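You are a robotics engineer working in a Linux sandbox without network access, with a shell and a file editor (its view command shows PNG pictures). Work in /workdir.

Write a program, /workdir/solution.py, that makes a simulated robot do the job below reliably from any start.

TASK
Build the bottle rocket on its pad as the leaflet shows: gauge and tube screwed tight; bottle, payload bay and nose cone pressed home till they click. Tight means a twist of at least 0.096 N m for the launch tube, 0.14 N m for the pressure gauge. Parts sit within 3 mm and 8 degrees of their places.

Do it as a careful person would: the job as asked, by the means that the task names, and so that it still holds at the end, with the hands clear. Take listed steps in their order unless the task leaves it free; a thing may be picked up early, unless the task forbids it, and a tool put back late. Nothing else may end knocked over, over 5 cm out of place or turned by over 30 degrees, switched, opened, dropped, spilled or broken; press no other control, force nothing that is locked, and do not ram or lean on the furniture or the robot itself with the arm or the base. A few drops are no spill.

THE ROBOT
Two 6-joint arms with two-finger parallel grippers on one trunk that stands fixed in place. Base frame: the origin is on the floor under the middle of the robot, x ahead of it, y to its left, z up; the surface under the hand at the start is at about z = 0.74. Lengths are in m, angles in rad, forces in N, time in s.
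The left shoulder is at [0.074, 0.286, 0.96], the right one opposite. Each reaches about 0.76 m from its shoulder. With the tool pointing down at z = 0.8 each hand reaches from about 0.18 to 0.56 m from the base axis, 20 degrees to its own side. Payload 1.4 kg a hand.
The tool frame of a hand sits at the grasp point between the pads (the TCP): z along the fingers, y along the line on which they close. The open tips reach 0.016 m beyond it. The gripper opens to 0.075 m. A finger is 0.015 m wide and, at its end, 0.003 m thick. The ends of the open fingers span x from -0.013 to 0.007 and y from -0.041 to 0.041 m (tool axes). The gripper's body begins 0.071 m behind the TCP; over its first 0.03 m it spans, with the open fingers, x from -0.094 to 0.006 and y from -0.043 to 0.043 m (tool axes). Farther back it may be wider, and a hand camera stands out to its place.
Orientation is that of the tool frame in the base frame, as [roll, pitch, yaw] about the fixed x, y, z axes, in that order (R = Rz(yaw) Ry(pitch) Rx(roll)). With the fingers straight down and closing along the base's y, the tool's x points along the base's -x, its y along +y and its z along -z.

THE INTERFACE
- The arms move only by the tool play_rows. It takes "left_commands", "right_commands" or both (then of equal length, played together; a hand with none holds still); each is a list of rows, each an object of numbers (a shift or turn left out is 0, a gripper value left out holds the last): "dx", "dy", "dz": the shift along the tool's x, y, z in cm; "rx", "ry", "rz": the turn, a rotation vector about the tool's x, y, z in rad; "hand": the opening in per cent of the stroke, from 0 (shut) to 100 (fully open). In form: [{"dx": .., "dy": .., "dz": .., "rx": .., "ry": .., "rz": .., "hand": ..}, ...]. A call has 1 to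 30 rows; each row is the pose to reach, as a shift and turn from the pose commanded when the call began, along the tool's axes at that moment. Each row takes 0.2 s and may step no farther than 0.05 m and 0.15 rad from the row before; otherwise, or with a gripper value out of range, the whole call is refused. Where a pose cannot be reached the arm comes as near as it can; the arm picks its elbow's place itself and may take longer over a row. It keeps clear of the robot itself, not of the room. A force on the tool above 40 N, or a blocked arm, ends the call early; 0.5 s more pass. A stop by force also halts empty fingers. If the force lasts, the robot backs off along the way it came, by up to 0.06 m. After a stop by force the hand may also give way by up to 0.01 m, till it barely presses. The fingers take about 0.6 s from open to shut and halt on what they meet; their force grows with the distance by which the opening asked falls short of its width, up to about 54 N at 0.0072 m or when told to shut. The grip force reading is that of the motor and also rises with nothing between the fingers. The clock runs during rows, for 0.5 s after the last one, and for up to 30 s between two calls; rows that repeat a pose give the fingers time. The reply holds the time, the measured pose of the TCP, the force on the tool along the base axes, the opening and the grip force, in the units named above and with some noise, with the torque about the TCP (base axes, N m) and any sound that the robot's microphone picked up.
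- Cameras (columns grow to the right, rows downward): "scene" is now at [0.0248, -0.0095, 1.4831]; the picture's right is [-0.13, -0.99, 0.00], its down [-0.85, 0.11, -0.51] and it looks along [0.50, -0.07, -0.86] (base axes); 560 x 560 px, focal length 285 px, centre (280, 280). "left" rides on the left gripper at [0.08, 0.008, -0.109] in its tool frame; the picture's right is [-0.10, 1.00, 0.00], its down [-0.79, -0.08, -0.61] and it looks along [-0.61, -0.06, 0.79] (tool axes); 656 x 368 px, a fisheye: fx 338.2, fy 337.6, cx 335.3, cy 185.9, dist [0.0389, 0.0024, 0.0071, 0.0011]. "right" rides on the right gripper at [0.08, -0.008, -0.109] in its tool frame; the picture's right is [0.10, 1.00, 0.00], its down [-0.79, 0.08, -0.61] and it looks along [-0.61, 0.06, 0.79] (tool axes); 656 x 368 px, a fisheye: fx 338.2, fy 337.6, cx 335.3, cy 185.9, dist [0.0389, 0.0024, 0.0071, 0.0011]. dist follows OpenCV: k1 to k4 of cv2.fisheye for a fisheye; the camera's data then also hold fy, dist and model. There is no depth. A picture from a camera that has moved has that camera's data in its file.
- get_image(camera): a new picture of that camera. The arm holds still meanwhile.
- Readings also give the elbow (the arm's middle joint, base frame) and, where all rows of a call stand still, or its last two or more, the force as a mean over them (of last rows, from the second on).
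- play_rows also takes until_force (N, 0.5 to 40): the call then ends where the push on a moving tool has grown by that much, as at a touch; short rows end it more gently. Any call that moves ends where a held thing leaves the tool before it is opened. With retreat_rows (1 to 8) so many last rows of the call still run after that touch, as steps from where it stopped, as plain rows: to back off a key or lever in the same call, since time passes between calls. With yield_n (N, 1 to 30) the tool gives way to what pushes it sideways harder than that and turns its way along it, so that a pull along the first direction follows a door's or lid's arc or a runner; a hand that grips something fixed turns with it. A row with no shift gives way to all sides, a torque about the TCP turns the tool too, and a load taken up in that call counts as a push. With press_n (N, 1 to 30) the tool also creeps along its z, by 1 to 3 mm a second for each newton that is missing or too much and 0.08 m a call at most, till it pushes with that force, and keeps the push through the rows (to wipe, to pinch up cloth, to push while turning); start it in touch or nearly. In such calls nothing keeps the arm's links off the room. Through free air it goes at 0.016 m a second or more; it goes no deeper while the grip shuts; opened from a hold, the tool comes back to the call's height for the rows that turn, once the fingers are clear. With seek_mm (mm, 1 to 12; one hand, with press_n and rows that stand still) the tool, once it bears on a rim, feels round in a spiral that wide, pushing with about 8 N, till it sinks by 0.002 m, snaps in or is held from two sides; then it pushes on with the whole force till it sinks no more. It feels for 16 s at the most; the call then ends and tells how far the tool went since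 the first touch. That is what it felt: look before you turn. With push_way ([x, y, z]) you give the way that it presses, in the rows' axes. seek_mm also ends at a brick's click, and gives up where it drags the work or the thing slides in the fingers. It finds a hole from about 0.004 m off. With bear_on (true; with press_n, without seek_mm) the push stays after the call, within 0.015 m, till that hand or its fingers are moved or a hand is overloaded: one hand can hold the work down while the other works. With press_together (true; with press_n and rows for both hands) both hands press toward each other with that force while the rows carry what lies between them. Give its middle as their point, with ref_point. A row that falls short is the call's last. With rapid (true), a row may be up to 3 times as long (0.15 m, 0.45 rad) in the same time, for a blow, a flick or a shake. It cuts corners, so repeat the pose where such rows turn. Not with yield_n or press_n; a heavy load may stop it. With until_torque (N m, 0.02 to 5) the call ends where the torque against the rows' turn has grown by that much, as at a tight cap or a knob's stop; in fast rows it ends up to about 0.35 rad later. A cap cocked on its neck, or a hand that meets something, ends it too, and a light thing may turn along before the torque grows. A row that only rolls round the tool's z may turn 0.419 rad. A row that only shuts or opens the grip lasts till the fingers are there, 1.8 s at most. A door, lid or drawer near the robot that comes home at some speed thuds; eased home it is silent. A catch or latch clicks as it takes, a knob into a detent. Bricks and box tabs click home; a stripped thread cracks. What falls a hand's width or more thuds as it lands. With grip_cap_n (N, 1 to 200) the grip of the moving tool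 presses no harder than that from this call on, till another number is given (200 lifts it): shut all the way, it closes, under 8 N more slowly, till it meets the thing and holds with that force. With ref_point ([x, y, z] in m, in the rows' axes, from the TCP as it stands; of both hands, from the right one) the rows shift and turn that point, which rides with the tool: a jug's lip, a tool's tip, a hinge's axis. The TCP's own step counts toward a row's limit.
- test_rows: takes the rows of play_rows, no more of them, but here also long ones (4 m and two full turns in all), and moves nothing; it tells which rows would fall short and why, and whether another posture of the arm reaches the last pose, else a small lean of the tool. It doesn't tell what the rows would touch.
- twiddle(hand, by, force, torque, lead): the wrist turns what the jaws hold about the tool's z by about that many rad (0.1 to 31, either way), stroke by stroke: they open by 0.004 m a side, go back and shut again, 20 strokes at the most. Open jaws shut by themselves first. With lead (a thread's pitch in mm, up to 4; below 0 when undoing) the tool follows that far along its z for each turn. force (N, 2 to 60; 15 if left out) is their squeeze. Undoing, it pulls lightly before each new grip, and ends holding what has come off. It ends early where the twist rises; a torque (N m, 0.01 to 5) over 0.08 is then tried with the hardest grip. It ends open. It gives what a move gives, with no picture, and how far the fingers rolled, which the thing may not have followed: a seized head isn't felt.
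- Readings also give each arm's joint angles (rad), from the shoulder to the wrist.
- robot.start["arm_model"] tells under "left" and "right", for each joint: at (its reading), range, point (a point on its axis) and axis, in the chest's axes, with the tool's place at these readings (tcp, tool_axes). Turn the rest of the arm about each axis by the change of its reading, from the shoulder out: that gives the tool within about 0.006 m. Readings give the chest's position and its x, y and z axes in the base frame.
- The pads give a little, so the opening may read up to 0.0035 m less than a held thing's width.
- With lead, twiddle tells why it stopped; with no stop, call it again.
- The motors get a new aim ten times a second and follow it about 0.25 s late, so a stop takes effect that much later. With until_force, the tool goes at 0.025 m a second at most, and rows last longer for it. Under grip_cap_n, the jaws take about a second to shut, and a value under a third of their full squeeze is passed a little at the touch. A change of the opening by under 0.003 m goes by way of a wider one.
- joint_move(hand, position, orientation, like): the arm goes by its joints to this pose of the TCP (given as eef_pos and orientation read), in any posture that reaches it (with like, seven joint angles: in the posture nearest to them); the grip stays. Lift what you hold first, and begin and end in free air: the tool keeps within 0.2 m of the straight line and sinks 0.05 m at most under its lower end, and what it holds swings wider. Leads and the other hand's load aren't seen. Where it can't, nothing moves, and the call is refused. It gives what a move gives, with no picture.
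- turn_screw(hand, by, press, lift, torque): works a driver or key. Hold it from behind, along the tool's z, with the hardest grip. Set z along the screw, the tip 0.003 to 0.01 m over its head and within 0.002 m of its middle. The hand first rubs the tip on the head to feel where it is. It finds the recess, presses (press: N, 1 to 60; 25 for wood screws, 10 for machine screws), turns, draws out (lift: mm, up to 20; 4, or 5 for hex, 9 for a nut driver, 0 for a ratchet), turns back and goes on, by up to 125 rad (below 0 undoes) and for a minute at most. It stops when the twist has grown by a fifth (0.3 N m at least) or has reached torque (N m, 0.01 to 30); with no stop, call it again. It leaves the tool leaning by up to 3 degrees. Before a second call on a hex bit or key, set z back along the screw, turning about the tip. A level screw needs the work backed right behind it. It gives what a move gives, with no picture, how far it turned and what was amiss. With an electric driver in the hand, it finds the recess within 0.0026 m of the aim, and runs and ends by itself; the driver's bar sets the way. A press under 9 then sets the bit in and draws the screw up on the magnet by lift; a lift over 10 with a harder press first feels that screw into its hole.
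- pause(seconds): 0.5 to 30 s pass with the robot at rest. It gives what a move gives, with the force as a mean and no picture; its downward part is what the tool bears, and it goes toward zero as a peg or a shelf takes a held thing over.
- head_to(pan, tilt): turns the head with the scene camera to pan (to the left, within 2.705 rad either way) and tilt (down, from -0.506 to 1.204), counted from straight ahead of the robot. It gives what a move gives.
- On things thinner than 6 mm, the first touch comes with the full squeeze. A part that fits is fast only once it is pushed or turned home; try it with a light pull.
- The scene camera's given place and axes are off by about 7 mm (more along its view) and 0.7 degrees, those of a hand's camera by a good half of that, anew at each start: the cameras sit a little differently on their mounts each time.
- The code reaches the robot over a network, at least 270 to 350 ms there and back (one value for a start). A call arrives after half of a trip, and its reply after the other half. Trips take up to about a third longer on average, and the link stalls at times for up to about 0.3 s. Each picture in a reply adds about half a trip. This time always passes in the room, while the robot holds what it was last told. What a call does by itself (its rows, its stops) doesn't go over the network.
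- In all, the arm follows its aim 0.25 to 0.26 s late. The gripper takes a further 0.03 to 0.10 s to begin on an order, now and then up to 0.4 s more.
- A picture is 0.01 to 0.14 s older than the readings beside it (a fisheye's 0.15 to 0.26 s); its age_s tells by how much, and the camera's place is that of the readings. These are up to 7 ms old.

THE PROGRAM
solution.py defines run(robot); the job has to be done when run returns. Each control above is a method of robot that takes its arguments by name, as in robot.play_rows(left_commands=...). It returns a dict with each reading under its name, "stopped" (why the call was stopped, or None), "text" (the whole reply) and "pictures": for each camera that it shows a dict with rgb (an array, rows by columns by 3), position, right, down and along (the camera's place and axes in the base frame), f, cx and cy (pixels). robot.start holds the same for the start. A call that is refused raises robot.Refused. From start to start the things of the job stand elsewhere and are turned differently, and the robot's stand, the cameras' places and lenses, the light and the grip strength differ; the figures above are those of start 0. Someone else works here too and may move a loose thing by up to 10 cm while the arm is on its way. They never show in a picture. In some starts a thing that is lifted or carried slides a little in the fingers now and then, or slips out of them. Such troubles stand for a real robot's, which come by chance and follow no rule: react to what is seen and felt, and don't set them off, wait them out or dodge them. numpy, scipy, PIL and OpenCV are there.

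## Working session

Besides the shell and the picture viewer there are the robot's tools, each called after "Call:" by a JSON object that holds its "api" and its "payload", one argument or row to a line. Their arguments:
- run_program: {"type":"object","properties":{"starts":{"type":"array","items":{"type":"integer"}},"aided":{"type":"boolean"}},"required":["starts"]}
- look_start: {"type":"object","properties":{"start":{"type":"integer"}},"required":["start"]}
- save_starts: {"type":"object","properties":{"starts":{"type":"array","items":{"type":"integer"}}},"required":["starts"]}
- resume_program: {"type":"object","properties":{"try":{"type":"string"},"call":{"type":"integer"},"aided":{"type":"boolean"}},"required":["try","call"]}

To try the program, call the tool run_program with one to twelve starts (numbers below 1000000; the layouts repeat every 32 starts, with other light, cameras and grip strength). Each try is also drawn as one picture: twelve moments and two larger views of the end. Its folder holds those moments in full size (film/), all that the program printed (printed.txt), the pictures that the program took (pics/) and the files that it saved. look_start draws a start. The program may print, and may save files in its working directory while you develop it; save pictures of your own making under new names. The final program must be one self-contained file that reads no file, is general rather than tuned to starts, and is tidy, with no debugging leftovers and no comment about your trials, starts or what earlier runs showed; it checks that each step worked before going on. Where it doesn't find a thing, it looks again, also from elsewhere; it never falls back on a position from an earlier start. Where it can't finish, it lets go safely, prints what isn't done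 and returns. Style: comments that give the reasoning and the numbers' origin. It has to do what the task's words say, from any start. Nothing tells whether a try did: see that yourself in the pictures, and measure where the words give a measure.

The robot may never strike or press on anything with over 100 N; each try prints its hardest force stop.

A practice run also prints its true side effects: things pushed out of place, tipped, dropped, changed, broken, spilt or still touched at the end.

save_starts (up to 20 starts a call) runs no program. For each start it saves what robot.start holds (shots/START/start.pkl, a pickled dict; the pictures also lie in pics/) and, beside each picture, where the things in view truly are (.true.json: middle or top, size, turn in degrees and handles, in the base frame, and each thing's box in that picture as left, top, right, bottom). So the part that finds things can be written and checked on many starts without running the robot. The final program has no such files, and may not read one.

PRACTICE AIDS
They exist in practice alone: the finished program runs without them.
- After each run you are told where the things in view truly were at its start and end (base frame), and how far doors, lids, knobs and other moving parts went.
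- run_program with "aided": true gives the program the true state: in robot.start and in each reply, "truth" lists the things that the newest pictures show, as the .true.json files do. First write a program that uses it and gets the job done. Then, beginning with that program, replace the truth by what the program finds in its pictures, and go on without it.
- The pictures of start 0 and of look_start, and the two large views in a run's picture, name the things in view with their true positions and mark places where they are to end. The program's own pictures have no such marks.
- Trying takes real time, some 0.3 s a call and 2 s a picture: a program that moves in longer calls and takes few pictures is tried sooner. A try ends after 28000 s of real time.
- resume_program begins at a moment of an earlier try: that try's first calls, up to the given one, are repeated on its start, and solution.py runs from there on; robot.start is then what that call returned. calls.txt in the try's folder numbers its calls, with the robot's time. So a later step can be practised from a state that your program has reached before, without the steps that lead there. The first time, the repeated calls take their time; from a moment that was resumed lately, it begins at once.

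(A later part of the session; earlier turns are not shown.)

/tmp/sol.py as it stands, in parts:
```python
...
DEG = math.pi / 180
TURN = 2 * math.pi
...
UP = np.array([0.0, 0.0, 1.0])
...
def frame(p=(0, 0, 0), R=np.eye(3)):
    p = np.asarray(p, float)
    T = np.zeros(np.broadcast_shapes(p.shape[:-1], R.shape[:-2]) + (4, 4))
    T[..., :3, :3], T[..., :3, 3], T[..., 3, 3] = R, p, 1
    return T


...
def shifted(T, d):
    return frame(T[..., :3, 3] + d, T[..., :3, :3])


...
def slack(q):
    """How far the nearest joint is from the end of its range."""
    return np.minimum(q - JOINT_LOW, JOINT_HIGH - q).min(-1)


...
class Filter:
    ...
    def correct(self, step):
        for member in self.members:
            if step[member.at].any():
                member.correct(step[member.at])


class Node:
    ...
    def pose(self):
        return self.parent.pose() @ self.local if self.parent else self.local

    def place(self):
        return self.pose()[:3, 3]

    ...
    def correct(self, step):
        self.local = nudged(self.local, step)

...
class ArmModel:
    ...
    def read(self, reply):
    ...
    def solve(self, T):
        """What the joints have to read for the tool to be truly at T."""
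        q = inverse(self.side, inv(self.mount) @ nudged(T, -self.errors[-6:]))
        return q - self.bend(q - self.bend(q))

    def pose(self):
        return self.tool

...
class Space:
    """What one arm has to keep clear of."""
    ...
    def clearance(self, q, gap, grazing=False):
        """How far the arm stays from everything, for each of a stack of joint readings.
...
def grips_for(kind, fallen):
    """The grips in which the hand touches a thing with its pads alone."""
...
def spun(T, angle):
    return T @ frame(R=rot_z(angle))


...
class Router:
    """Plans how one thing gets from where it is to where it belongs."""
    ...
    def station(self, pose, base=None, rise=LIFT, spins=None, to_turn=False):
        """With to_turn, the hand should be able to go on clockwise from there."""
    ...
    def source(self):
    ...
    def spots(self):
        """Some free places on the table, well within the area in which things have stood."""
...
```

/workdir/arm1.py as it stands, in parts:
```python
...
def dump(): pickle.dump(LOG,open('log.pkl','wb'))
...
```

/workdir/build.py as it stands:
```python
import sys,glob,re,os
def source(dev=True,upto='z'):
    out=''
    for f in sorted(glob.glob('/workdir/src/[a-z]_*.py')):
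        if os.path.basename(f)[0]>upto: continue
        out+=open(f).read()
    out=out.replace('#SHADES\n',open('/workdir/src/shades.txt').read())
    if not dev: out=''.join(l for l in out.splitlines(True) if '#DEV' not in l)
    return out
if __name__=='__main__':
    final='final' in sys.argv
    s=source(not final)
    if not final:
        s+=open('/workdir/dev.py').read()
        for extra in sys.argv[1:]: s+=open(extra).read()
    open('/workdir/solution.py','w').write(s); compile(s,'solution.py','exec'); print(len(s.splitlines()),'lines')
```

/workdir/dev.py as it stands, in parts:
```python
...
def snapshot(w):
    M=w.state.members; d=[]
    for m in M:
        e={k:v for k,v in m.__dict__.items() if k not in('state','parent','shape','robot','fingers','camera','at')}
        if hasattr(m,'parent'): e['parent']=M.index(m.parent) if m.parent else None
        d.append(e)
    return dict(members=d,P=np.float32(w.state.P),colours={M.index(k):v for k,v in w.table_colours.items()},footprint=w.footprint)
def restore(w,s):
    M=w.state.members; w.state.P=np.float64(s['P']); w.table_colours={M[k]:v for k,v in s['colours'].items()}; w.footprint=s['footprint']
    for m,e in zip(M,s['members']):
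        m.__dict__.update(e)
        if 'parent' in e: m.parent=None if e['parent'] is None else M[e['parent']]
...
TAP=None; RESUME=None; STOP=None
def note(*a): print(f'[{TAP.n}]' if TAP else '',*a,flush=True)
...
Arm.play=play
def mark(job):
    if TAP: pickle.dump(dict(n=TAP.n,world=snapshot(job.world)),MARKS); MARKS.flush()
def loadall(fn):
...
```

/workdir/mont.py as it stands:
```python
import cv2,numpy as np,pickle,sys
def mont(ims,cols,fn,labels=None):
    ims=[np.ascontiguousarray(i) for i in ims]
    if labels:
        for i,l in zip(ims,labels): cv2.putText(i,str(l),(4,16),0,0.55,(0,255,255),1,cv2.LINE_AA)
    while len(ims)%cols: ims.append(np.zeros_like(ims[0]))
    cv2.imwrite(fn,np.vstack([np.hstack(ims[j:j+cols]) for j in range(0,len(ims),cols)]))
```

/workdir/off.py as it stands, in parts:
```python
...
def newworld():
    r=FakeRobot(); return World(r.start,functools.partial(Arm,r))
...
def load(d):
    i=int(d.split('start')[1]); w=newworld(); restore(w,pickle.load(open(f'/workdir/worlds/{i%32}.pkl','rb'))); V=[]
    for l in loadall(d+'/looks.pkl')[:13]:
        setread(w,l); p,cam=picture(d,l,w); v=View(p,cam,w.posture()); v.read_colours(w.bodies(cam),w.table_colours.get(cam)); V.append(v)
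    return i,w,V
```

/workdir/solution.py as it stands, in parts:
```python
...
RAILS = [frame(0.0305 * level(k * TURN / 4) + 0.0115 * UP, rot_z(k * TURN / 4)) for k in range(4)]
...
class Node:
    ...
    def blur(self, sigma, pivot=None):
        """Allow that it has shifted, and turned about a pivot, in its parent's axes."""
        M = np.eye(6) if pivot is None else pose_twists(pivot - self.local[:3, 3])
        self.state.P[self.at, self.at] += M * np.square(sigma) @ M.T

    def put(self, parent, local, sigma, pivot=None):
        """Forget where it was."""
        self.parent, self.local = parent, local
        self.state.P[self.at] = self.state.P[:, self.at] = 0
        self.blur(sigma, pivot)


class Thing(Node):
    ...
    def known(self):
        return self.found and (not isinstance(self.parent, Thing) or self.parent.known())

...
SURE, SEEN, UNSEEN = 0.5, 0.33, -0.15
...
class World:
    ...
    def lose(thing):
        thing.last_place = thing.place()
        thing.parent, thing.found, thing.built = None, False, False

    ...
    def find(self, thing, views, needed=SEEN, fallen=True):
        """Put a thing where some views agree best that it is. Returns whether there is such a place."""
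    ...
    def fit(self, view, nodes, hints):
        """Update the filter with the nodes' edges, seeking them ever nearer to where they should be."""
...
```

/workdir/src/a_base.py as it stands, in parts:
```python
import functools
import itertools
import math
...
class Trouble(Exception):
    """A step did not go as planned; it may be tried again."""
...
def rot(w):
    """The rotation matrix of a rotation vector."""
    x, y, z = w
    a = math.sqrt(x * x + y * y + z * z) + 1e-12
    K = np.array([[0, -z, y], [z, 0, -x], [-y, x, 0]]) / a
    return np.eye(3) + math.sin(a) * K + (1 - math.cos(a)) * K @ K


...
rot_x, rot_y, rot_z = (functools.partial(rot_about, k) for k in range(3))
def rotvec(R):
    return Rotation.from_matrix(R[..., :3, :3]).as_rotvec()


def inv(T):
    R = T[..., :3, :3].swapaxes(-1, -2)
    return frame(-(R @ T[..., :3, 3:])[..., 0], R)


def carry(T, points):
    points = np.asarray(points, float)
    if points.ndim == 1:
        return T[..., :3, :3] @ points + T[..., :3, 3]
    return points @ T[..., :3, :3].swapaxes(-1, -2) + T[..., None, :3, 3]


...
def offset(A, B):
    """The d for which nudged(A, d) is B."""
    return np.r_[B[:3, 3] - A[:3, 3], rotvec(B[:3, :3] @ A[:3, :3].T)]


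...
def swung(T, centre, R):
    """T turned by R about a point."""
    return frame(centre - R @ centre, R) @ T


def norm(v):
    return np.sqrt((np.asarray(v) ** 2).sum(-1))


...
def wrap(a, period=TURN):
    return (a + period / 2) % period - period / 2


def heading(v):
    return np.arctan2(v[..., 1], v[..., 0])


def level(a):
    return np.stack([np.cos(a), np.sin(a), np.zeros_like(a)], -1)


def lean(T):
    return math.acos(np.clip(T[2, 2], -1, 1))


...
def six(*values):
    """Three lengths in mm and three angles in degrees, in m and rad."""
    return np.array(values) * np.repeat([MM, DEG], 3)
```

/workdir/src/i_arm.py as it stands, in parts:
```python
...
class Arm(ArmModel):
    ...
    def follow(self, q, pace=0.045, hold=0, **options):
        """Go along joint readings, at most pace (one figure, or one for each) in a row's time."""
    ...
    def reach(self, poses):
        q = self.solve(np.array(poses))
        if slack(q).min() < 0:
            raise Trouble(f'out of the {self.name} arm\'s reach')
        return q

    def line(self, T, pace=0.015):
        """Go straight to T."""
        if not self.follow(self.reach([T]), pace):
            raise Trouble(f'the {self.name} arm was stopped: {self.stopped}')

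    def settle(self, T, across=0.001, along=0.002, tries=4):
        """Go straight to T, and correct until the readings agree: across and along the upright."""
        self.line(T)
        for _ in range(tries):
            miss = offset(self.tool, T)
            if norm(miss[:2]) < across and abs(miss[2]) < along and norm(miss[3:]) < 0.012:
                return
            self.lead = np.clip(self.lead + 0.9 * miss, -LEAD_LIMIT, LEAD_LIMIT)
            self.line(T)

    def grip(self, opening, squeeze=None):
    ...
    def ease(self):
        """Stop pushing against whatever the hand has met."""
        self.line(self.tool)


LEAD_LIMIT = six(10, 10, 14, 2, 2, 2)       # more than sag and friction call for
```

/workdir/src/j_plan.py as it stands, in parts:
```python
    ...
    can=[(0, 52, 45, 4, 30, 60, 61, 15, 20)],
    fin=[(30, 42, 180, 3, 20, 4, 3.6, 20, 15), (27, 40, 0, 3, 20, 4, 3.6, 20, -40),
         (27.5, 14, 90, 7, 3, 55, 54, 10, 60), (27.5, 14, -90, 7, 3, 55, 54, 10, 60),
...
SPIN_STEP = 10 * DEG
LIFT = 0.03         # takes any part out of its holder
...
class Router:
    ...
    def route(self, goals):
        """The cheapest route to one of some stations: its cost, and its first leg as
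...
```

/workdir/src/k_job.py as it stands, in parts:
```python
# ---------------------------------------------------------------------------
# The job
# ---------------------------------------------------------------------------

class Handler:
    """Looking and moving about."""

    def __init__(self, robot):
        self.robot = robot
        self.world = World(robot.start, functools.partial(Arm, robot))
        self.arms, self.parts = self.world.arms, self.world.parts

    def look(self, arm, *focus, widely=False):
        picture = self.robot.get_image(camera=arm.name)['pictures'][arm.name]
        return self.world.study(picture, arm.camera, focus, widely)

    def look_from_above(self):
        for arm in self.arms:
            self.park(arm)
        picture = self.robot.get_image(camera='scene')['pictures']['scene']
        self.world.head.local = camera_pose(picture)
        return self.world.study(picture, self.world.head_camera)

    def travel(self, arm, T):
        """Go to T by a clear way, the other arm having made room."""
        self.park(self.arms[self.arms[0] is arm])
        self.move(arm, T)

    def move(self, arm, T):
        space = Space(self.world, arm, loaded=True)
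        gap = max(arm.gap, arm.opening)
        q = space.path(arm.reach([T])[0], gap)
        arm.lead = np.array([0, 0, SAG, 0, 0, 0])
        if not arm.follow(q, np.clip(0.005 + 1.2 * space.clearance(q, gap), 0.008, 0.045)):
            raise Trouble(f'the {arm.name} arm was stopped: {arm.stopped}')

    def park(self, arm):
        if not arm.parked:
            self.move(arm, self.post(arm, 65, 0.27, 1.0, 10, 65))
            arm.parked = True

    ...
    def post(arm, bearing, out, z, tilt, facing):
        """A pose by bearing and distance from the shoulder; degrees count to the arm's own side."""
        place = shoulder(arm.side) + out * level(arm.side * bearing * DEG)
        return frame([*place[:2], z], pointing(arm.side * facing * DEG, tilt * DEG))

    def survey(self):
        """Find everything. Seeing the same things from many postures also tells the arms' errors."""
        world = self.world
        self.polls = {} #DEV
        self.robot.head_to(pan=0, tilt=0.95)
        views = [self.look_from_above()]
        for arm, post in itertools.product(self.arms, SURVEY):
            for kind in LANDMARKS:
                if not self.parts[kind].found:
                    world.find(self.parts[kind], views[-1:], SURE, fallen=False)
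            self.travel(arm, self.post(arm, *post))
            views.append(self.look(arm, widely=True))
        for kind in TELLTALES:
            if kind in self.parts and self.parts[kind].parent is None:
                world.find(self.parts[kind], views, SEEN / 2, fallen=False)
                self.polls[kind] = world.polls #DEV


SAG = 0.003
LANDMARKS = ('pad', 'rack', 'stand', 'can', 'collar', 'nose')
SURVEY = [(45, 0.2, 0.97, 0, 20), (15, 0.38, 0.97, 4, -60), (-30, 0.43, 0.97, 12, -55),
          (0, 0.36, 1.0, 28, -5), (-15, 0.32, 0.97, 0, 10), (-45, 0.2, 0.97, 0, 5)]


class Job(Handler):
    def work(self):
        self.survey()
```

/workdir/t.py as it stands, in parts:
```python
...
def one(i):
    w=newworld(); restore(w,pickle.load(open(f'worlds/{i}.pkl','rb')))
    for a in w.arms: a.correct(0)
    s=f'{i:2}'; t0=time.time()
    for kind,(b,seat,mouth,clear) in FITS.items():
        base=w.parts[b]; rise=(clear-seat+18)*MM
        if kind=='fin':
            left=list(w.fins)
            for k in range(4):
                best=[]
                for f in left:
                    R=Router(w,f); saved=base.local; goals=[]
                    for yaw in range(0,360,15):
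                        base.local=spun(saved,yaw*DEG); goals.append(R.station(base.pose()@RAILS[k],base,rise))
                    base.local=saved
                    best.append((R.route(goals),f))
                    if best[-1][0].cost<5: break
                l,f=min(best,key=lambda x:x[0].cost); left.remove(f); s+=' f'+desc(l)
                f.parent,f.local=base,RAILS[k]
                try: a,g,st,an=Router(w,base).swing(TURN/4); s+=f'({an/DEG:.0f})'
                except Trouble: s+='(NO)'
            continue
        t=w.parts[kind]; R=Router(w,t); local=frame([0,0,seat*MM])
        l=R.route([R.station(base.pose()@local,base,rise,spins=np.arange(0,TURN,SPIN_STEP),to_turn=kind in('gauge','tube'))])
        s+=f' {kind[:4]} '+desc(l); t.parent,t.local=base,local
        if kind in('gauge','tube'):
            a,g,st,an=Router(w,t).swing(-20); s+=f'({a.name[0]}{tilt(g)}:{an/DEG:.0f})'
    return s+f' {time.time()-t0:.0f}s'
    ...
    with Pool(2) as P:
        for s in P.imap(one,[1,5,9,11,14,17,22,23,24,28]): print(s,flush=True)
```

```bash
cd /workdir && cat > t2.py <<'EOF'
exec(open('/workdir/off.py').read())
def tilt(g): return round(math.degrees(math.atan2(g.pose[2,0],-g.pose[2,2]))*-1)
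for i,kind in (1,'chute'),(5,'collar'),(11,'bay'),(17,'seal'),(23,'gauge'):
    w=newworld(); restore(w,pickle.load(open(f'worlds/{i}.pkl','rb')))
    for a in w.arms: a.correct(0)
    t=w.parts[kind]; print(i,kind,t.place(),'leaflet',w.parts['leaflet'].place())
    for a in w.arms:
        sp=Space(w,a,[t],other_arm=False)
        for g in grips_for(kind,False):
            T=spun(t.pose(),np.arange(0,TURN,5*DEG))@g.pose
            q=a.solve(np.array([T,T@frame([0,0,-g.back]),shifted(T,.03*UP)])); m=slack(q).min(0); ok=m>-0.1
            ok&=q[...,2].min(0)>.25
            if not ok.any(): continue
            room=np.array([sp.clearance(k[ok],g.opening,True) for k in q]); 
            ks=np.argsort(-np.minimum(room.min(0)*30,m[ok]))[:1]
            for k in ks: print('  ',a.name,tilt(g),'spin',np.flatnonzero(ok)[k]*5,'slack %.2f'%m[ok][k],'q',q[0,ok][k],'room',room[:,k]*1e3)
EOF
export OMP_NUM_THREADS=1 OPENBLAS_NUM_THREADS=1; time python3 t2.py
```

```text
1 chute [ 0.18 -0.02  0.74] leaflet [ 0.61 -0.09  0.74]
   left -40 spin 345 slack -0.00 q [-0.97  1.2   1.14  1.34  2.   -0.56] room [-4.15 14.29  1.7 ]
   left -30 spin 345 slack 0.24 q [-1.    1.03  1.36  1.12  1.91 -0.65] room [ 4.08 21.41  3.17]
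   left -20 spin 0 slack 0.58 q [-1.    0.81  1.69  0.79  1.86 -0.95] room [11.34 22.38  9.62]
   left -10 spin 355 slack 0.69 q [-1.07  0.72  1.78  0.69  1.72 -0.95] room [ 8.13 14.9   8.93]
   left 0 spin 350 slack 0.76 q [-1.14  0.64  1.88  0.57  1.57 -0.95] room [-4.01  5.44  5.44]
   left 10 spin 345 slack 0.67 q [-1.21  0.56  1.99  0.43  1.43 -0.93] room [-19.65 -12.6   -7.17]
   left 20 spin 175 slack -0.08 q [-1.2   0.62  1.9   0.74  1.88  2.08] room [-23.28  -3.51 -17.14]
   left 30 spin 185 slack -0.04 q [-1.11  0.66  1.84  0.8   2.06  2.01] room [-16.83  10.4   -7.61]
   left 40 spin 195 slack -0.01 q [-1.03  0.7   1.84  0.79  2.24  1.95] room [-6.29 22.67 -1.61]
   left 50 spin 210 slack 0.14 q [-0.94  0.67  1.98  0.58  2.44  1.76] room [-6.41 14.42 -2.76]
   left 60 spin 240 slack 0.17 q [-0.89  0.55  2.49 -0.52  2.52  0.92] room [-16.65   7.84  -7.48]
   left 70 spin 220 slack -0.07 q [-0.81  0.78  2.04  0.48  2.79  1.79] room [-32.85 -19.17 -24.89]
   right -40 spin 340 slack 0.45 q [0.71 0.9  1.8  0.9  0.97 0.88] room [-4.15  2.93  0.36]
   right -30 spin 345 slack 0.52 q [0.78 0.81 1.84 0.84 1.12 0.91] room [ 4.08 21.42  3.18]
   right -20 spin 0 slack 0.51 q [0.87 0.77 1.81 0.86 1.3  0.78] room [11.34 22.39  9.63]
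   right -10 spin 355 slack 0.68 q [0.92 0.64 1.97 0.69 1.42 0.94] room [ 8.13 14.91  8.94]
   right 0 spin 350 slack 0.57 q [0.99 0.54 2.09 0.57 1.57 1.11] room [-4.01  5.45  5.45]
   right 10 spin 345 slack 0.51 q [1.08 0.49 2.15 0.52 1.74 1.28] room [-19.65 -12.59  -7.16]
   right 20 spin 175 slack -0.08 q [ 1.07  0.54  2.07  0.74  1.25 -2.07] room [-23.28  -3.51 -17.14]
   right 30 spin 160 slack 0.05 q [ 0.97  0.56  2.07  0.71  1.06 -1.91] room [-16.83   5.29 -13.11]
   right 40 spin 155 slack -0.02 q [ 0.88  0.61  2.04  0.75  0.89 -1.95] room [-10.13  17.54  -5.26]
   right 50 spin 150 slack -0.10 q [ 0.8   0.67  2.03  0.79  0.73 -2.  ] room [ 0.38  4.73 -2.73]
   right 60 spin 140 slack -0.10 q [ 0.71  0.69  2.11  0.66  0.54 -1.93] room [-14.78 -12.04  -4.31]
   right 70 spin 110 slack -0.06 q [ 0.67  0.68  2.7  -0.93  0.47 -0.84] room [-32.85 -19.17 -14.82]
5 collar [0.72 0.18 0.74] leaflet [ 0.76 -0.23  0.74]
   left 50 spin 15 slack 0.20 q [-0.27  1.38  0.6   0.35  1.18 -0.39] room [10.3   1.93 26.6 ]
   left 60 spin 305 slack 0.07 q [-0.05  1.49  0.44  0.37  2.34  0.55] room [ 6.31  2.05 23.1 ]
   left 70 spin 300 slack 0.21 q [-0.01  1.48  0.6   0.1   2.53  0.5 ] room [-15.54  -8.27  14.46]
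11 bay [ 0.7  -0.    0.74] leaflet [ 0.81 -0.2   0.74]
   left 60 spin 340 slack 0.22 q [-0.47  1.5   0.58  0.02  1.45 -0.06] room [-16.77 -11.44  -4.38]
   left 70 spin 350 slack 0.45 q [-0.52  1.46  0.81 -0.33  1.23 -0.13] room [-40.83 -22.09 -27.13]
   right 60 spin 30 slack 0.32 q [ 0.41  1.45  0.68 -0.04  1.48 -0.04] room [-16.77 -11.29  -2.58]
   right 70 spin 25 slack 0.60 q [ 0.43  1.39  0.96 -0.43  1.57  0.02] room [-40.83 -22.09 -24.42]
17 seal [ 0.73 -0.01  0.74] leaflet [ 0.81 -0.22  0.74]
   left 70 spin 315 slack 0.13 q [-0.35  1.62  0.49 -0.15  1.99  0.09] room [-44.96 -31.28 -14.96]
   right 70 spin 0 slack 0.11 q [ 0.52  1.62  0.47 -0.11  2.07  0.19] room [-44.96 -31.28 -22.69]
23 gauge [0.78 0.33 0.74] leaflet [ 0.71 -0.06  0.74]
   left 70 spin 340 slack 0.17 q [ 0.14  1.58  0.53 -0.11  2.02  0.2 ] room [-32.88 -22.4  -31.82]
real	0m1.043s
user	0m0.893s
sys	0m0.067s
```

```bash
cd /workdir && cat > t2.py <<'EOF'
exec(open('/workdir/off.py').read())
np.set_printoptions(precision=1)
w=newworld(); restore(w,pickle.load(open(f'worlds/1.pkl','rb')))
for a in w.arms: a.correct(0)
t=w.parts['chute']; R=Router(w,t); print(R.source().cost); print(np.array(R.spots())[:,:2].T*100)
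for p in R.spots()[:3]: print(R.station(frame(p)).cost)
print(R.station(shifted(w.parts['socket'].pose(),.183*UP),rise=.025).cost)
EOF
export OMP_NUM_THREADS=1 OPENBLAS_NUM_THREADS=1; time python3 t2.py
```

```text
[[inf 2.4 0.2 0.4 inf inf inf inf inf inf inf inf]
 [inf 2.2 0.2 0.4 inf inf inf inf inf inf inf inf]]
[[ 40.  60.  60.  54.  54.  28.  54.  52.  38.  26.  54.  40.  38.  34.  44.  32.  54.  34.  56.  22.  20.  20.  54.  42.]
 [ 22.  20.  28.  16.  -8. -26.  -2.  10.  32.  18.   4. -26.  16.  20. -22.  34. -14. -24.  32.  -8. -18.   2.  38.  28.]]
[[0.7 0.2 0.  0.  0.  0.  0.  0.1 0.2 0.3 inf inf]
 [inf inf inf inf inf inf inf inf 0.2 0.1 inf inf]]
[[1.9 1.1 1.2 1.  2.2 inf 0.1 0.  0.  0.3 inf inf]
 [inf inf inf inf inf inf inf inf inf inf inf inf]]
[[0.7 0.5 0.5 2.9 inf inf 0.9 0.2 0.2 0.3 inf inf]
 [inf inf inf inf inf inf inf inf inf inf inf inf]]
[[0.3 0.3 0.5 0.9 1.9 0.3 0.  0.  0.  0.  0.1 0.4]
 [0.4 0.5 1.1 2.  inf inf 0.  0.  0.  0.  0.  0.2]]
real	0m0.815s
user	0m0.704s
sys	0m0.077s
```

```bash
cd /workdir && sed -e 's/t.parent,t.local=base,local/t.parent,t.local=base,local\n        if l.cost==np.inf: print(kind, t.pose(), R.station(base.pose()@local,base,rise).cost, lean(p0), Router(w,t).grips is R.grips)/' -e 's/t=w.parts\[kind\]; R=/t=w.parts[kind]; p0=t.pose(); R=/' -e 's/\[1,5,9,11,14,17,22,23,24,28\]/[1]/' -e '/for k in HOLDS/d' t.py > t2.py; export OMP_NUM_THREADS=1 OPENBLAS_NUM_THREADS=1; python3 t2.py
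```

```text
 1 gaug 3.1l10(r10:-180) tube 3.1l10(l10:-180) seal 3.2l-20 coll 3.0r40 can 2.5l20 f3.3r20(90) f2.8r20(90) f2.9r20(90) f2.9r20(90) bott 2.5l30 bay 2.5r20 ball 4.5r-30 chut NONE nose 2.7r30 8s
```

```bash
cd /workdir && sed -i 's/is R.grips)/is R.grips,flush=True)/' t2.py; export OMP_NUM_THREADS=1 OPENBLAS_NUM_THREADS=1; python3 t2.py
```

```text
chute [[ 0.99  0.11  0.    0.32]
 [-0.11  0.99  0.    0.02]
 [ 0.    0.    1.    0.94]
 [ 0.    0.    0.    1.  ]] [[1.16 1.16 1.24 1.57 2.37 0.95 0.77 0.82 0.79 0.67 0.58 0.69]
 [1.18 1.33 1.85 2.68  inf  inf 0.77 0.82 0.79 0.67 0.51 0.51]] 0.0 False
 1 gaug 3.1l10(r10:-180) tube 3.1l10(l10:-180) seal 3.2l-20 coll 3.0r40 can 2.5l20 f3.3r20(90) f2.8r20(90) f2.9r20(90) f2.9r20(90) bott 2.5l30 bay 2.5r20 ball 4.5r-30 chut NONE nose 2.7r30 7s
```

```bash
cd /workdir && python3 - <<'EOF'
s=open('src/k_job.py').read()
s=s[:s.index('class Job(Handler):')].rstrip()+'\n'
s=s.replace('''# The job
''','''# Looking and moving about
''').replace('''class Handler:
    """Looking and moving about."""

''','''class Scout:
''')
s=s.replace('''                self.polls[kind] = world.polls #DEV
''','''                self.polls[kind] = world.polls #DEV

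    def seek(self, thing):
        """Find a thing that is not where it was: from above, then from ever more sides."""
        views = [self.look_from_above()]
        last = thing.last_place if thing.last_place is not None else self.parts['pad'].place()
        posts = sorted(((arm, self.post(arm, *post)) for arm in self.arms for post in SURVEY),
                       key=lambda p: norm(carry(p[1], [-0.08, 0, 0.2]) - last))
        for arm, T in posts:
            try:
                self.travel(arm, shifted(T, 0.02 * UP))
            except Trouble:
                continue
            views.append(self.look(arm))
            if len(views) % 2 and self.world.find(thing, views, SEEN if len(views) < 12 else SEEN / 2):
                return
        raise Trouble(f'the {thing.kind} is not to be seen')
''')
open('src/k_scout.py','w').write(s)
import os; os.remove('src/k_job.py')
s=open('src/j_plan.py').read()
s=s.replace("fin=[(30, 42, 180, 3, 20, 4, 3.6, 20, 15), (27, 40, 0,","fin=[(30, 42, 180, 3, 20, 4, 3.6, 20, 20), (35, 37, 180, 3, 20, 4, 3.6, 20, -10), (27, 40, 0,")
open('src/j_plan.py','w').write(s)
EOF
cat > src/l_hands.py <<'EOF'


# ---------------------------------------------------------------------------
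# Taking, lowering, turning and letting go
# ---------------------------------------------------------------------------

@dataclass
class Fit:
    """How a part goes onto its base. Heights are those of its foot over its seat, in m."""
    mouth: float        # where the close fit begins
    clear: float        # where it is above everything
    rests: float = 0    # where it stops when it is only lowered
    push: float = 0.004     # how far beyond that the arm is sent; it gives 0.5 N for each mm


SET_DOWN, INTO_RACK = Fit(0.004, 0.004), Fit(0.009, 0.009)
HOVER = 0.018


class Hands(Scout):
    def __init__(self, robot):
        super().__init__(robot)
        self.grip = None    # the grip that was taken last

    def held(self):
        return next((thing for thing in self.world.things if thing.parent in self.arms), None)

    def check_hold(self, thing):
        if abs(thing.parent.gap - self.grip.width) > 0.003 + 0.004 * (thing.kind == 'seal'):
            raise Trouble(f'the {thing.kind} is not well between the fingers')

    def take(self, thing, arm, grip, spin):
        """Close the hand on a thing. It is looked at on the way, as it may have been moved."""
        planned = thing.pose()

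        def aim(back):
            return spun(thing.pose(), spin) @ grip.pose @ frame([0, 0, -back])

        arm.opening = grip.opening
        self.travel(arm, aim(grip.back))
        for back in (grip.back, 0):
            self.look(arm, thing)
            if not thing.known() or self.world.scores.get(thing, 1) < 0.15:
                if thing.known() and not thing.built:
                    self.world.lose(thing)
                raise Trouble(f'the {thing.kind} is not where it was')
            if norm(offset(planned, thing.pose()) / six(15, 15, 15, 20, 20, 20)) > 1:
                raise Trouble(f'the {thing.kind} has moved')
            if back:
                arm.settle(aim(back), 0.002, 0.004, 2)
                arm.line(aim(0.012))
                arm.trim(aim(0.012))
            arm.settle(aim(0))
        self.shut(thing, arm, grip, spin)

    def shut(self, thing, arm, grip, spin):
        arm.grip(0, grip.squeeze)
        # The pads centre the thing between them and square it to their faces.
        seen, meant = inv(arm.tool) @ spun(thing.pose(), spin), inv(grip.pose)
        point = carry(meant, grip.point)
        local = shifted(swung(meant, point, rot_y(offset(meant, seen)[4])),
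                        (carry(seen, grip.point) - point) * [1, 0, 1])
        for rider in self.world.things:
            if rider.parent is thing:
                rider.local = frame(R=rot_z(-spin)) @ rider.local
        thing.put(arm, local, six(1, 0.4, 1, 0.7, 2, 0.7), point)
        self.grip = grip
        self.check_hold(thing)

    def watch(self, thing, *others):
        """Look at a held thing, which may have slid in the fingers, and at some others."""
        self.check_hold(thing)
        thing.blur(six(0.6, 0.1, 0.6, 0.1, 1, 0.1), carry(thing.local, self.grip.point))
        self.look(thing.parent, thing, *others)

    def lift(self, thing, height=LIFT):
        arm = thing.parent
        arm.line(shifted(arm.tool, (height + SAG) * UP), 0.01)
        self.watch(thing)

    def lower(self, thing, base, local, fit):
        """Bring a held thing over its seat, which is at local on base, and down into it."""
        arm = thing.parent

        def seat():
            return base.pose() @ local if base else local

        def aim(height):
            return seat() @ frame(height * UP) @ inv(thing.local)

        def height():
            return carry(inv(seat()), thing.place())[2]

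        others = [base] * bool(base)
        self.travel(arm, aim(fit.clear + HOVER))
        self.watch(thing, *others)
        if base and not base.known():
            raise Trouble(f'the {base.kind} is not where it was')
        arm.settle(aim(fit.clear + 0.012), 0.002, 0.003)
        for target in np.arange(fit.clear, fit.mouth + 0.012, -0.015):
            arm.line(aim(target))
            arm.trim(aim(target))
        if base:
            arm.settle(aim(fit.mouth + 0.009), 0.0015, 0.003)
            self.watch(thing, base)
            arm.settle(aim(fit.mouth + 0.005), 0.0007, 0.002)
        target, searches = height(), 0
        note(f'lower {thing.kind} off', offset(aim(height()), arm.tool) / six(*[1] * 6), 'h %.1f' % (height() * 1e3)) #DEV
        while height() > fit.rests + 0.002 or target > fit.rests - fit.push:
            target = max(target - (0.004 if height() > fit.mouth - 0.005 else 0.01), fit.rests - 0.02,
                         min(height() - 0.012, target))
            arm.line(aim(target), 0.008)
            lag = height() - target
            note(f'  t {target * 1e3:.1f} h {height() * 1e3:.1f} off', offset(aim(height()), arm.tool) / six(*[1] * 6), 'F', arm.force) #DEV
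            if lag < 0.004:
                arm.trim(aim(height()), 0.6)
            elif lag > 0.009 and height() > fit.rests + 0.002 and (height() > fit.rests + 0.006 or target < fit.rests - 0.016):
                searches += 1
                if searches > 3:
                    raise Trouble(f'the {thing.kind} does not go in')
                self.circle(arm, aim(target), 0.0015 * searches)
                note(f'  circle h {height() * 1e3:.1f} off', offset(aim(height()), arm.tool) / six(*[1] * 6), 'F', arm.force) #DEV

    @staticmethod
    def circle(arm, T, radius):
        """Rub round T, so that a part that stands on a rim finds its way in."""
        path = [shifted(T, radius * level(a)) for a in np.arange(9) * TURN / 8] + [T]
        if not arm.follow(arm.reach(path), 0.8 * radius):
            raise Trouble(f'the {arm.name} arm was stopped: {arm.stopped}')

    def let_go(self, thing, base, local, drop=0.0):
        """Open the hand, draw it back, and see where the thing has come to rest."""
        arm = thing.parent
        arm.ease()
        self.leave(thing, base, local)
        arm.line(arm.tool @ frame([0, 0, -self.grip.back]), 0.012)
        self.look(arm, thing)

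    def leave(self, thing, base, local):
        """Open the hand. The thing is taken to stay upright over its seat, turned as it was held."""
        arm = thing.parent
        there = inv(base.pose() @ local if base else local) @ thing.pose()
        arm.grip(self.grip.opening)
        if base:
            thing.put(base, spun(shifted(local, max(there[2, 3], 0) / 2 * UP), heading(there[:3, 0])),
                      six(0.8, 0.8, 4, 1.5, 1.5, 1.5))
        else:
            thing.put(None, spun(shifted(local, local[:3, :3] @ there[:3, 3] * [1, 1, 0]), heading(there[:3, 0])),
                      six(2, 2, 0.1, 0, 0, 2))

    def swing(self, thing, angle, axis, drop=0.0, **options):
        """Turn a held thing about an axis (the z of a pose), sinking by drop on the way."""
        arm, count = thing.parent, math.ceil(abs(angle) / 0.05)
        start = arm.tool
        path = [shifted(swung(start, axis[:3, 3], rot(axis[:3, 2] * angle * k)), -drop * k * UP)
                for k in np.linspace(0, 1, count + 1)[1:]]
        done = arm.follow(arm.reach(path), 0.012, **options)
        return wrap(rotvec(arm.tool @ inv(start))[2] - angle / 2) + angle / 2, done
EOF
cat > src/m_job.py <<'EOF'


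# ---------------------------------------------------------------------------
# The job
# ---------------------------------------------------------------------------

# The leaflet's steps: the part, its base, the height of its seat over the base's foot, and its fit.
STEPS = [('gauge', 'stud', 0, Fit(0.0115, 0.0115, rests=0.006)),
         ('tube', 'socket', 0.004, Fit(0.016, 0.016, rests=0.006)),
         ('seal', 'tube', 0.016, Fit(0.079, 0.079, rests=0.007, push=0)),
         ('collar', 'tube', -0.004, Fit(0.028, 0.099)),
         ('can', 'collar', 0.038, Fit(0.008, 0.061)),
         *[('fin', 'can', 0, Fit(0.0443, 0.052))] * 4,
         ('bottle', 'tube', 0.024, Fit(0.071, 0.073, push=0.012)),
         ('bay', 'bottle', 0.117, Fit(0.022, 0.022, push=0.012)),
         ('ballast', 'bay', 0.0245, Fit(0.008, 0.008)),
         ('chute', 'ballast', 0.013, Fit(0.005, 0.007)),
         ('nose', 'bay', 0.024, Fit(0.0086, 0.0475, push=0.012))]
PITCH = 0.002
THREADS = dict(gauge=0.36, tube=0.3)
ANY_TURN = np.arange(0, TURN, SPIN_STEP)


class Job(Hands):
    def work(self):
        self.survey()
        for number, step in enumerate(STEPS):
            mark(self) #DEV
            self.persist(self.add, number, *step)
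            if step[0] in THREADS:
                mark(self) #DEV
                self.persist(self.screw, self.parts[step[0]], self.parts[step[1]], frame(step[2] * UP))
            if step[0] == 'fin' and not self.free_rails():
                self.persist(self.square_fins)
        for arm in self.arms:
            self.park(arm)

    def persist(self, task, *arguments):
        for _ in range(8):
            try:
                return task(*arguments)
            except Trouble as trouble:
                note('TROUBLE', trouble) #DEV
                last = trouble
                self.recover()
        raise last

    def recover(self):
        """Get the hands free of whatever went wrong."""
        thing = self.held()
        if thing:
            arm = thing.parent
            try:
                self.check_hold(thing)
                self.lift(thing, 0.05)
            except Trouble:
                arm.grip(self.grip.opening)
                self.world.lose(thing)

    def add(self, number, kind, base_kind, height, fit):
        base = self.parts[base_kind]
        if kind == 'fin' and number - 5 < 4 - len(self.free_rails()) or kind != 'fin' and self.parts[kind].built:
            return
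        thing = self.held() or self.parts.get(kind) or self.next_fin()
        note(f'=== {kind}') #DEV
        for _ in range(12):
            in_hand = thing.parent in self.arms
            if not thing.known():
                self.seek(thing)
            router = Router(self.world, thing, dataclasses.replace(self.grip, pose=inv(thing.local), cost=-9) if in_hand else None)
            rise = fit.clear + HOVER
            if kind == 'fin':
                goals = [router.station(base.pose() @ rail, base, rise) for rail in self.free_rails()]
                if not in_hand and self.turn_can(router, goals, rise):
                    continue
            else:
                goals = [router.station(base.pose() @ frame(height * UP), base, rise, ANY_TURN, kind in THREADS)]
            leg = router.route(goals)
            if leg.cost == np.inf:
                raise Trouble(f'no way to bring the {kind} to its place')
            note(f'leg {leg.cost:.1f} {leg.arm.name} tilt {math.degrees(math.acos(-leg.grip.pose[2, 2])):.0f}', 'goal' if leg.end is leg.goal else leg.end.pose[:3, 3] * 100) #DEV
            if not in_hand:
                self.take(thing, leg.arm, leg.grip, leg.taken_at)
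                self.lift(thing)
                continue
            on = leg.end.base
            local = spun(inv(on.pose()) @ leg.end.pose if on else leg.end.pose, leg.left_at)
            if leg.end is leg.goal:
                return self.seat(thing, base, local, fit)
            self.lower(thing, on, local, INTO_RACK if on else SET_DOWN)
            self.let_go(thing, on, local)

    def seat(self, thing, base, local, fit):
        """Lower a held part into its place, let go of it, and check that it stays there."""
        thing.parent.heard = ''
        self.lower(thing, base, local, fit)
        if thing.kind in THREADS:
            return
        self.let_go(thing, base, local)
        self.confirm(thing, base, local)

    def confirm(self, thing, base, local):
        there = inv(local) @ thing.local
        note(f'confirm {thing.kind}', there[:3, 3] * 1e3, 'lean %.1f' % (lean(there) / DEG)) #DEV
        if self.world.scores.get(thing, 1) < 0.15 or abs(there[2, 3]) > 0.003 or lean(there) > 6 * DEG:
            raise Trouble(f'the {thing.kind} does not sit in its place')
        thing.put(base, spun(local, heading(there[:3, 0])), six(0.4, 0.4, 0.6, 0.4, 0.4, 1))
        thing.built = True

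    def screw(self, thing, base, local):
        """Turn a part clockwise, stroke by stroke, until its thread is tight."""
        note(f'=== screw {thing.kind}') #DEV
        turned = 0
        while turned < 5 * TURN:
            if thing.parent in self.arms:
                arm, angle = thing.parent, self.room_to_turn(thing)
            else:
                arm, grip, spin, angle = Router(self.world, thing).swing(-TURN)
                self.take(thing, arm, grip, spin)
            for stroke in range(100):
                before = arm.moment.copy()
                went, free = self.swing(thing, angle, base.pose(), -angle * PITCH / TURN, until_torque=0.15)
                turned -= went
                note(f'stroke {went:.2f} total {turned / TURN:.2f} M', (arm.moment * 100), 'F', arm.force, 'h %.1f' % (1e3 * carry(inv(base.pose() @ local), thing.place())[2])) #DEV
                if not free:
                    for _ in range(20):
                        went, _ = self.swing(thing, -0.04, base.pose())
                        note(f'  step {went:.3f} M', (arm.moment * 100), 'F', arm.force) #DEV
                        if arm.moment[2] > THREADS[thing.kind]:
                            self.let_go(thing, base, local)
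                            return self.confirm(thing, base, local)
                break
            self.let_go(thing, base, local)
            note('height %.1f' % (1e3 * (inv(local) @ thing.local)[2, 3])) #DEV
        raise Trouble(f'the {thing.kind} does not get tight')

    def room_to_turn(self, thing):
        router = Router(self.world, thing, dataclasses.replace(self.grip, pose=inv(thing.local)))
        costs = router.costs(spun(thing.pose(), -np.arange(1, 19) * SPIN_STEP), 0)[self.arms.index(thing.parent), :, -1]
        return -SPIN_STEP * max(np.cumprod(costs < costs[0] + 2.5).sum(), 1)

    def free_rails(self):
        taken = [fin.local[:3, 3] for fin in self.world.fins if fin.built]
        return [rail for rail in RAILS if all(norm(rail[:3, 3] - p) > 0.02 for p in taken)]

    def next_fin(self):
        """The nearest comes first, which leaves its slot free for passing on the far ones."""
        return min((fin for fin in self.world.fins if not fin.built),
                   key=lambda fin: fin.place()[0] if fin.known() else -1)

    def turn_can(self, router, goals, rise):
        """Turn the can, if a free rail is then much easier to reach. Returns whether it was."""
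        can, rails = self.parts['can'], self.free_rails()
        saved, options = can.local, list(goals)
        askew = heading((inv(self.parts['pad'].pose()) @ can.pose())[:3, 0])
        for facing in np.arange(0, TURN, 15 * DEG) - askew:
            turn, rail = min(((wrap(facing - heading(rail[:3, 0])), rail) for rail in rails), key=lambda p: abs(p[0]))
            can.local = spun(saved, turn)
            station = router.station(can.pose() @ rail, can, rise)
            station.cost += 1 + 0.2 * abs(turn) + 0.3 * (abs(wrap(askew + turn, TURN / 4)) > 0.1)
            station.turn = turn
            options.append(station)
        can.local = saved
        turn = getattr(router.route(options).goal, 'turn', 0)
        if abs(turn) > 0.1:
            self.rotate_can(turn)
        return abs(turn) > 0.1

    def rotate_can(self, angle):
        can, collar = self.parts['can'], self.parts['collar']
        local = frame(0.038 * UP)
        note(f'turn can {angle / DEG:.0f}') #DEV
        while abs(angle) > 1.5 * DEG:
            arm, grip, spin, part = Router(self.world, can).swing(angle)
            self.take(can, arm, grip, spin)
            angle -= self.swing(can, part, collar.pose())[0]
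            self.let_go(can, collar, local)
            self.confirm(can, collar, local)

    def square_fins(self):
        for _ in range(3):
            askew = wrap(heading((inv(self.parts['pad'].pose()) @ self.parts['can'].pose())[:3, 0]), TURN / 4)
            note(f'askew {askew / DEG:.1f}') #DEV
            if abs(askew) < 2 * DEG:
                return
            self.rotate_can(-askew)


def run(robot):
    Job(robot).work()
EOF
python3 - <<'EOF'
s=open('/workdir/src/i_arm.py').read()
s=s.replace('''            self.lead = np.clip(self.lead + 0.9 * miss, -LEAD_LIMIT, LEAD_LIMIT)
            self.line(T)
''','''            self.trim(T)
            self.line(T)

    def trim(self, T, share=0.9):
        """From now on, make up for by how much the tool has missed T."""
        self.lead = np.clip(self.lead + share * offset(self.tool, T), -LEAD_LIMIT, LEAD_LIMIT)
''')
open('/workdir/src/i_arm.py','w').write(s)
s=open('/workdir/src/a_base.py').read()
s=s.replace('import functools\n','import dataclasses\nimport functools\n',1)
open('/workdir/src/a_base.py','w').write(s)
s=open('/workdir/dev.py').read()
s=s.replace("def mark(job):\n    if TAP: pickle.dump(dict(n=TAP.n,world=snapshot(job.world)),MARKS); MARKS.flush()","def mark(job):\n    if TAP: pickle.dump(dict(n=TAP.n,world=snapshot(job.world),grip=job.grip and job.grip.__dict__),MARKS); MARKS.flush(); note('mark')")
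open('/workdir/dev.py','w').write(s)
EOF
python3 build.py && python3 -m pyflakes solution.py 2>/dev/null | head
```

```text
2181 lines
```

Call:
{"api": "run_program", "payload": {
  "starts": [4],
  "aided": true
}}

```text
start 4: the program did not end by itself; ended at 81 s after 42 calls; force stops 0; side effects: br gauge is still touched; picture: runs/025_start4/film.png
truly, at the start (base frame, m): launch pad middle [0.406, 0.054, 0.761], turned -93.0 degrees; neck seal middle [0.559, -0.006, 0.744], turned 157.0 degrees; release collar middle [0.281, -0.129, 0.763], turned 116.0 degrees; fin can middle [0.268, 0.211, 0.771], turned -78.0 degrees; rocket fin middle [0.381, -0.229, 0.778], turned -58.0 degrees; rocket fin middle [0.417, -0.207, 0.778], turned -58.0 degrees; rocket fin middle [0.453, -0.185, 0.778], turned -58.0 degrees; rocket fin middle [0.488, -0.163, 0.778], turned -58.0 degrees; ballast weight middle [0.247, -0.224, 0.749], turned -4.0 degrees; rolled parachute middle [0.366, -0.31, 0.757], turned -109.0 degrees; launch tube middle [0.546, 0.273, 0.793], turned -130.0 degrees; rocket bottle middle [0.406, 0.398, 0.809], turned 91.0 degrees; payload bay middle [0.578, -0.201, 0.756], turned -76.0 degrees; nose cone middle [0.355, -0.403, 0.786], turned 166.0 degrees; pressure gauge middle [0.319, 0.326, 0.754], turned 107.0 degrees; fin holder middle [0.433, -0.194, 0.747], turned -58.0 degrees
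truly, at the end (base frame, m): launch pad middle [0.406, 0.054, 0.761], turned -93.0 degrees; neck seal middle [0.559, -0.006, 0.744], turned 157.0 degrees; release collar middle [0.281, -0.129, 0.763], turned 116.0 degrees; fin can middle [0.268, 0.211, 0.771], turned -78.0 degrees; rocket fin middle [0.381, -0.229, 0.778], turned -58.0 degrees; rocket fin middle [0.417, -0.207, 0.778], turned -58.0 degrees; rocket fin middle [0.453, -0.185, 0.778], turned -58.0 degrees; rocket fin middle [0.488, -0.163, 0.778], turned -58.0 degrees; ballast weight middle [0.247, -0.224, 0.749], turned -4.0 degrees; rolled parachute middle [0.366, -0.31, 0.757], turned -109.0 degrees; launch tube middle [0.546, 0.273, 0.793], turned -130.0 degrees; rocket bottle middle [0.406, 0.398, 0.809], turned 91.0 degrees; payload bay middle [0.578, -0.201, 0.756], turned -76.0 degrees; nose cone middle [0.355, -0.403, 0.786], turned 166.0 degrees; pressure gauge middle [0.317, 0.325, 0.784], turned 106.0 degrees; bottle holder middle [0.578, 0.311, 0.751], turned -130.0 degrees
[29] mark
[29] === gauge
[29] leg 3.1 left tilt 0 goal
[32] look l | gauge 0.80 e[-6.8  1.6  0. ] t0/0
[36] look l | gauge 0.85 e[-6.8  1.5  0. ] t0/0
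[42] look l | gauge 0.79 e[-7.7  1.5  0.4] t2/0
solution.py:1626: UserWarning: Graph has negative weights: dijkstra will give inaccurate results if the graph contains negative cycles. Consider johnson or bellman_ford.
  total, before = dijkstra(np.where(legs < np.inf, legs, 0), indices=0, return_predecessors=True)
terminate called after throwing an instance of 'std::bad_alloc'
  what():  std::bad_alloc
```

```bash
cd /workdir && sed -i 's/pose=inv(thing.local), cost=-9)/pose=inv(thing.local), cost=0)/' src/m_job.py && python3 build.py
```

```text
2181 lines
```

Call:
{"api": "run_program", "payload": {
  "starts": [4],
  "aided": true
}}

```text
start 4: the program ran to its end; ended at 651 s after 410 calls; force stops 0; side effects: none; picture: runs/026_start4/film.png
truly, at the start (base frame, m): launch pad middle [0.406, 0.054, 0.761], turned -93.0 degrees; neck seal middle [0.559, -0.006, 0.744], turned 157.0 degrees; release collar middle [0.281, -0.129, 0.763], turned 116.0 degrees; fin can middle [0.268, 0.211, 0.771], turned -78.0 degrees; rocket fin middle [0.381, -0.229, 0.778], turned -58.0 degrees; rocket fin middle [0.417, -0.207, 0.778], turned -58.0 degrees; rocket fin middle [0.453, -0.185, 0.778], turned -58.0 degrees; rocket fin middle [0.488, -0.163, 0.778], turned -58.0 degrees; ballast weight middle [0.247, -0.224, 0.749], turned -4.0 degrees; rolled parachute middle [0.366, -0.31, 0.757], turned -109.0 degrees; launch tube middle [0.546, 0.273, 0.793], turned -130.0 degrees; rocket bottle middle [0.406, 0.398, 0.809], turned 91.0 degrees; payload bay middle [0.578, -0.201, 0.756], turned -76.0 degrees; nose cone middle [0.355, -0.403, 0.786], turned 166.0 degrees; pressure gauge middle [0.319, 0.326, 0.754], turned 107.0 degrees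; fin holder middle [0.433, -0.194, 0.747], turned -58.0 degrees
truly, at the end (base frame, m): launch pad middle [0.405, 0.055, 0.761], turned -94.0 degrees; neck seal middle [0.559, -0.006, 0.744], turned 157.0 degrees; release collar middle [0.281, -0.129, 0.763], turned 116.0 degrees; fin can middle [0.268, 0.211, 0.771], turned -78.0 degrees; rocket fin middle [0.381, -0.229, 0.778], turned -58.0 degrees; rocket fin middle [0.417, -0.207, 0.778], turned -58.0 degrees; rocket fin middle [0.453, -0.185, 0.778], turned -58.0 degrees; rocket fin middle [0.488, -0.163, 0.778], turned -58.0 degrees; ballast weight middle [0.247, -0.224, 0.749], turned -4.0 degrees; rolled parachute middle [0.366, -0.31, 0.757], turned -109.0 degrees; launch tube middle [0.344, 0.23, 0.75], turned -158.0 degrees; rocket bottle middle [0.406, 0.398, 0.809], turned 91.0 degrees; payload bay middle [0.578, -0.201, 0.756], turned -76.0 degrees; nose cone middle [0.355, -0.403, 0.786], turned 166.0 degrees; pressure gauge middle [0.365, -0.015, 0.776], turned 113.0 degrees; bottle holder middle [0.577, 0.311, 0.751], turned -130.0 degrees
e 0.62 e[-5.2 -0.7  0.8] t1/0
[340] height 0.0
[343] look l | gauge 0.62 e[-5.6 -0.2  0.2] t1/0
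[349] look l | gauge 0.58 e[-5.8 -0.2  0.3] t0/0
   [356] stopped in row 2 (left hand): the torque grew by the amount asked; the commanded pose is now the measured one
[356] stroke -0.01 total 2.99 M [ -2. -11. -12.] F [-2.8  2.8 -0.6] h -0.7
[357]   step -0.021 M [ 3. -1. 26.] F [ 0.2 -0.4 -1.1]
[358]   step -0.016 M [-4. -7. 29.] F [-3.3  1.  -1.1]
[359]   step -0.007 M [ 0.  2. 36.] F [-0.8  0.   0. ]
[360]   step -0.012 M [ 2.  8. 26.] F [ 0.1  0.7 -0.1]
[361]   step -0.014 M [ 6.  6. 26.] F [-0.8 -1.  -1.7]
[362]   step -0.014 M [ 7.  6. 28.] F [-0.5 -1.8  0.5]
[363]   step -0.007 M [10.  8. 37.] F [-0.7 -0.2  0.2]
[367] look l | gauge 0.62 e[-5.6 -0.1 -0.1] t1/0
[367] confirm gauge [-0.6 -1.1 -0.9] lean 0.8
[367] mark
[367] === tube
[367] leg 3.1 left tilt 10 goal
[369] look l | tube 0.88 e[-6.7  2.1  0.7] t0/0
[374] look l | tube 0.92 e[-6.7  2.1  0.7] t0/0
[378] look l | tube 0.88 e[-6.4  2.3  0.2] t1/1
[378] leg 3.1 left tilt 10 goal
[378] TROUBLE no clear way for the left arm
[380] look l | tube 0.85 e[-5.9  1.9  0.5] t1/1
[380] === tube
[380] leg 3.1 left tilt 10 goal
[380] TROUBLE no clear way for the left arm
[381] === tube
[387] leg 3.1 left tilt 10 goal
[389] look l | tube 0.94 e[-1.3  1.1 -5.5] t0/0
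[396] look l | tube 0.94 e[-1.7  1.2 -5.5] t0/0
[401] look l | tube 0.90 e[-2.5  1.2 -1.8] t1/2
[401] leg 3.1 left tilt 11 goal
[401] TROUBLE no clear way for the left arm
[403] look l | tube 0.88 e[-2.5  2.  -2.4] t1/3
[403] === tube
[403] leg 3.1 left tilt 11 goal
[403] TROUBLE no clear way for the left arm
[404] === tube
[410] TROUBLE no way to bring the tube to its place
[410] === tube
[410] TROUBLE no way to bring the tube to its place
[410] === tube
[410] TROUBLE no way to bring the tube to its place
[410] === tube
[410] TROUBLE no way to bring the tube to its place
Traceback (most recent call last):
  File "solution.py", line 2179, in run
    try: (STOP or Job.work)(job)
         ~~~~~~~~~~~~~~~~~~^^^^^
  File "solution.py", line 1946, in work
    self.persist(self.add, number, *step)
    ~~~~~~~~~~~~^^^^^^^^^^^^^^^^^^^^^^^^^
  File "solution.py", line 1963, in persist
    raise last
  File "solution.py", line 1958, in persist
    return task(*arguments)
  File "solution.py", line 1997, in add
    raise Trouble(f'no way to bring the {kind} to its place')
<run_path>.Trouble: no way to bring the tube to its place
[410] clock 650 cpu 52 vision 15
```

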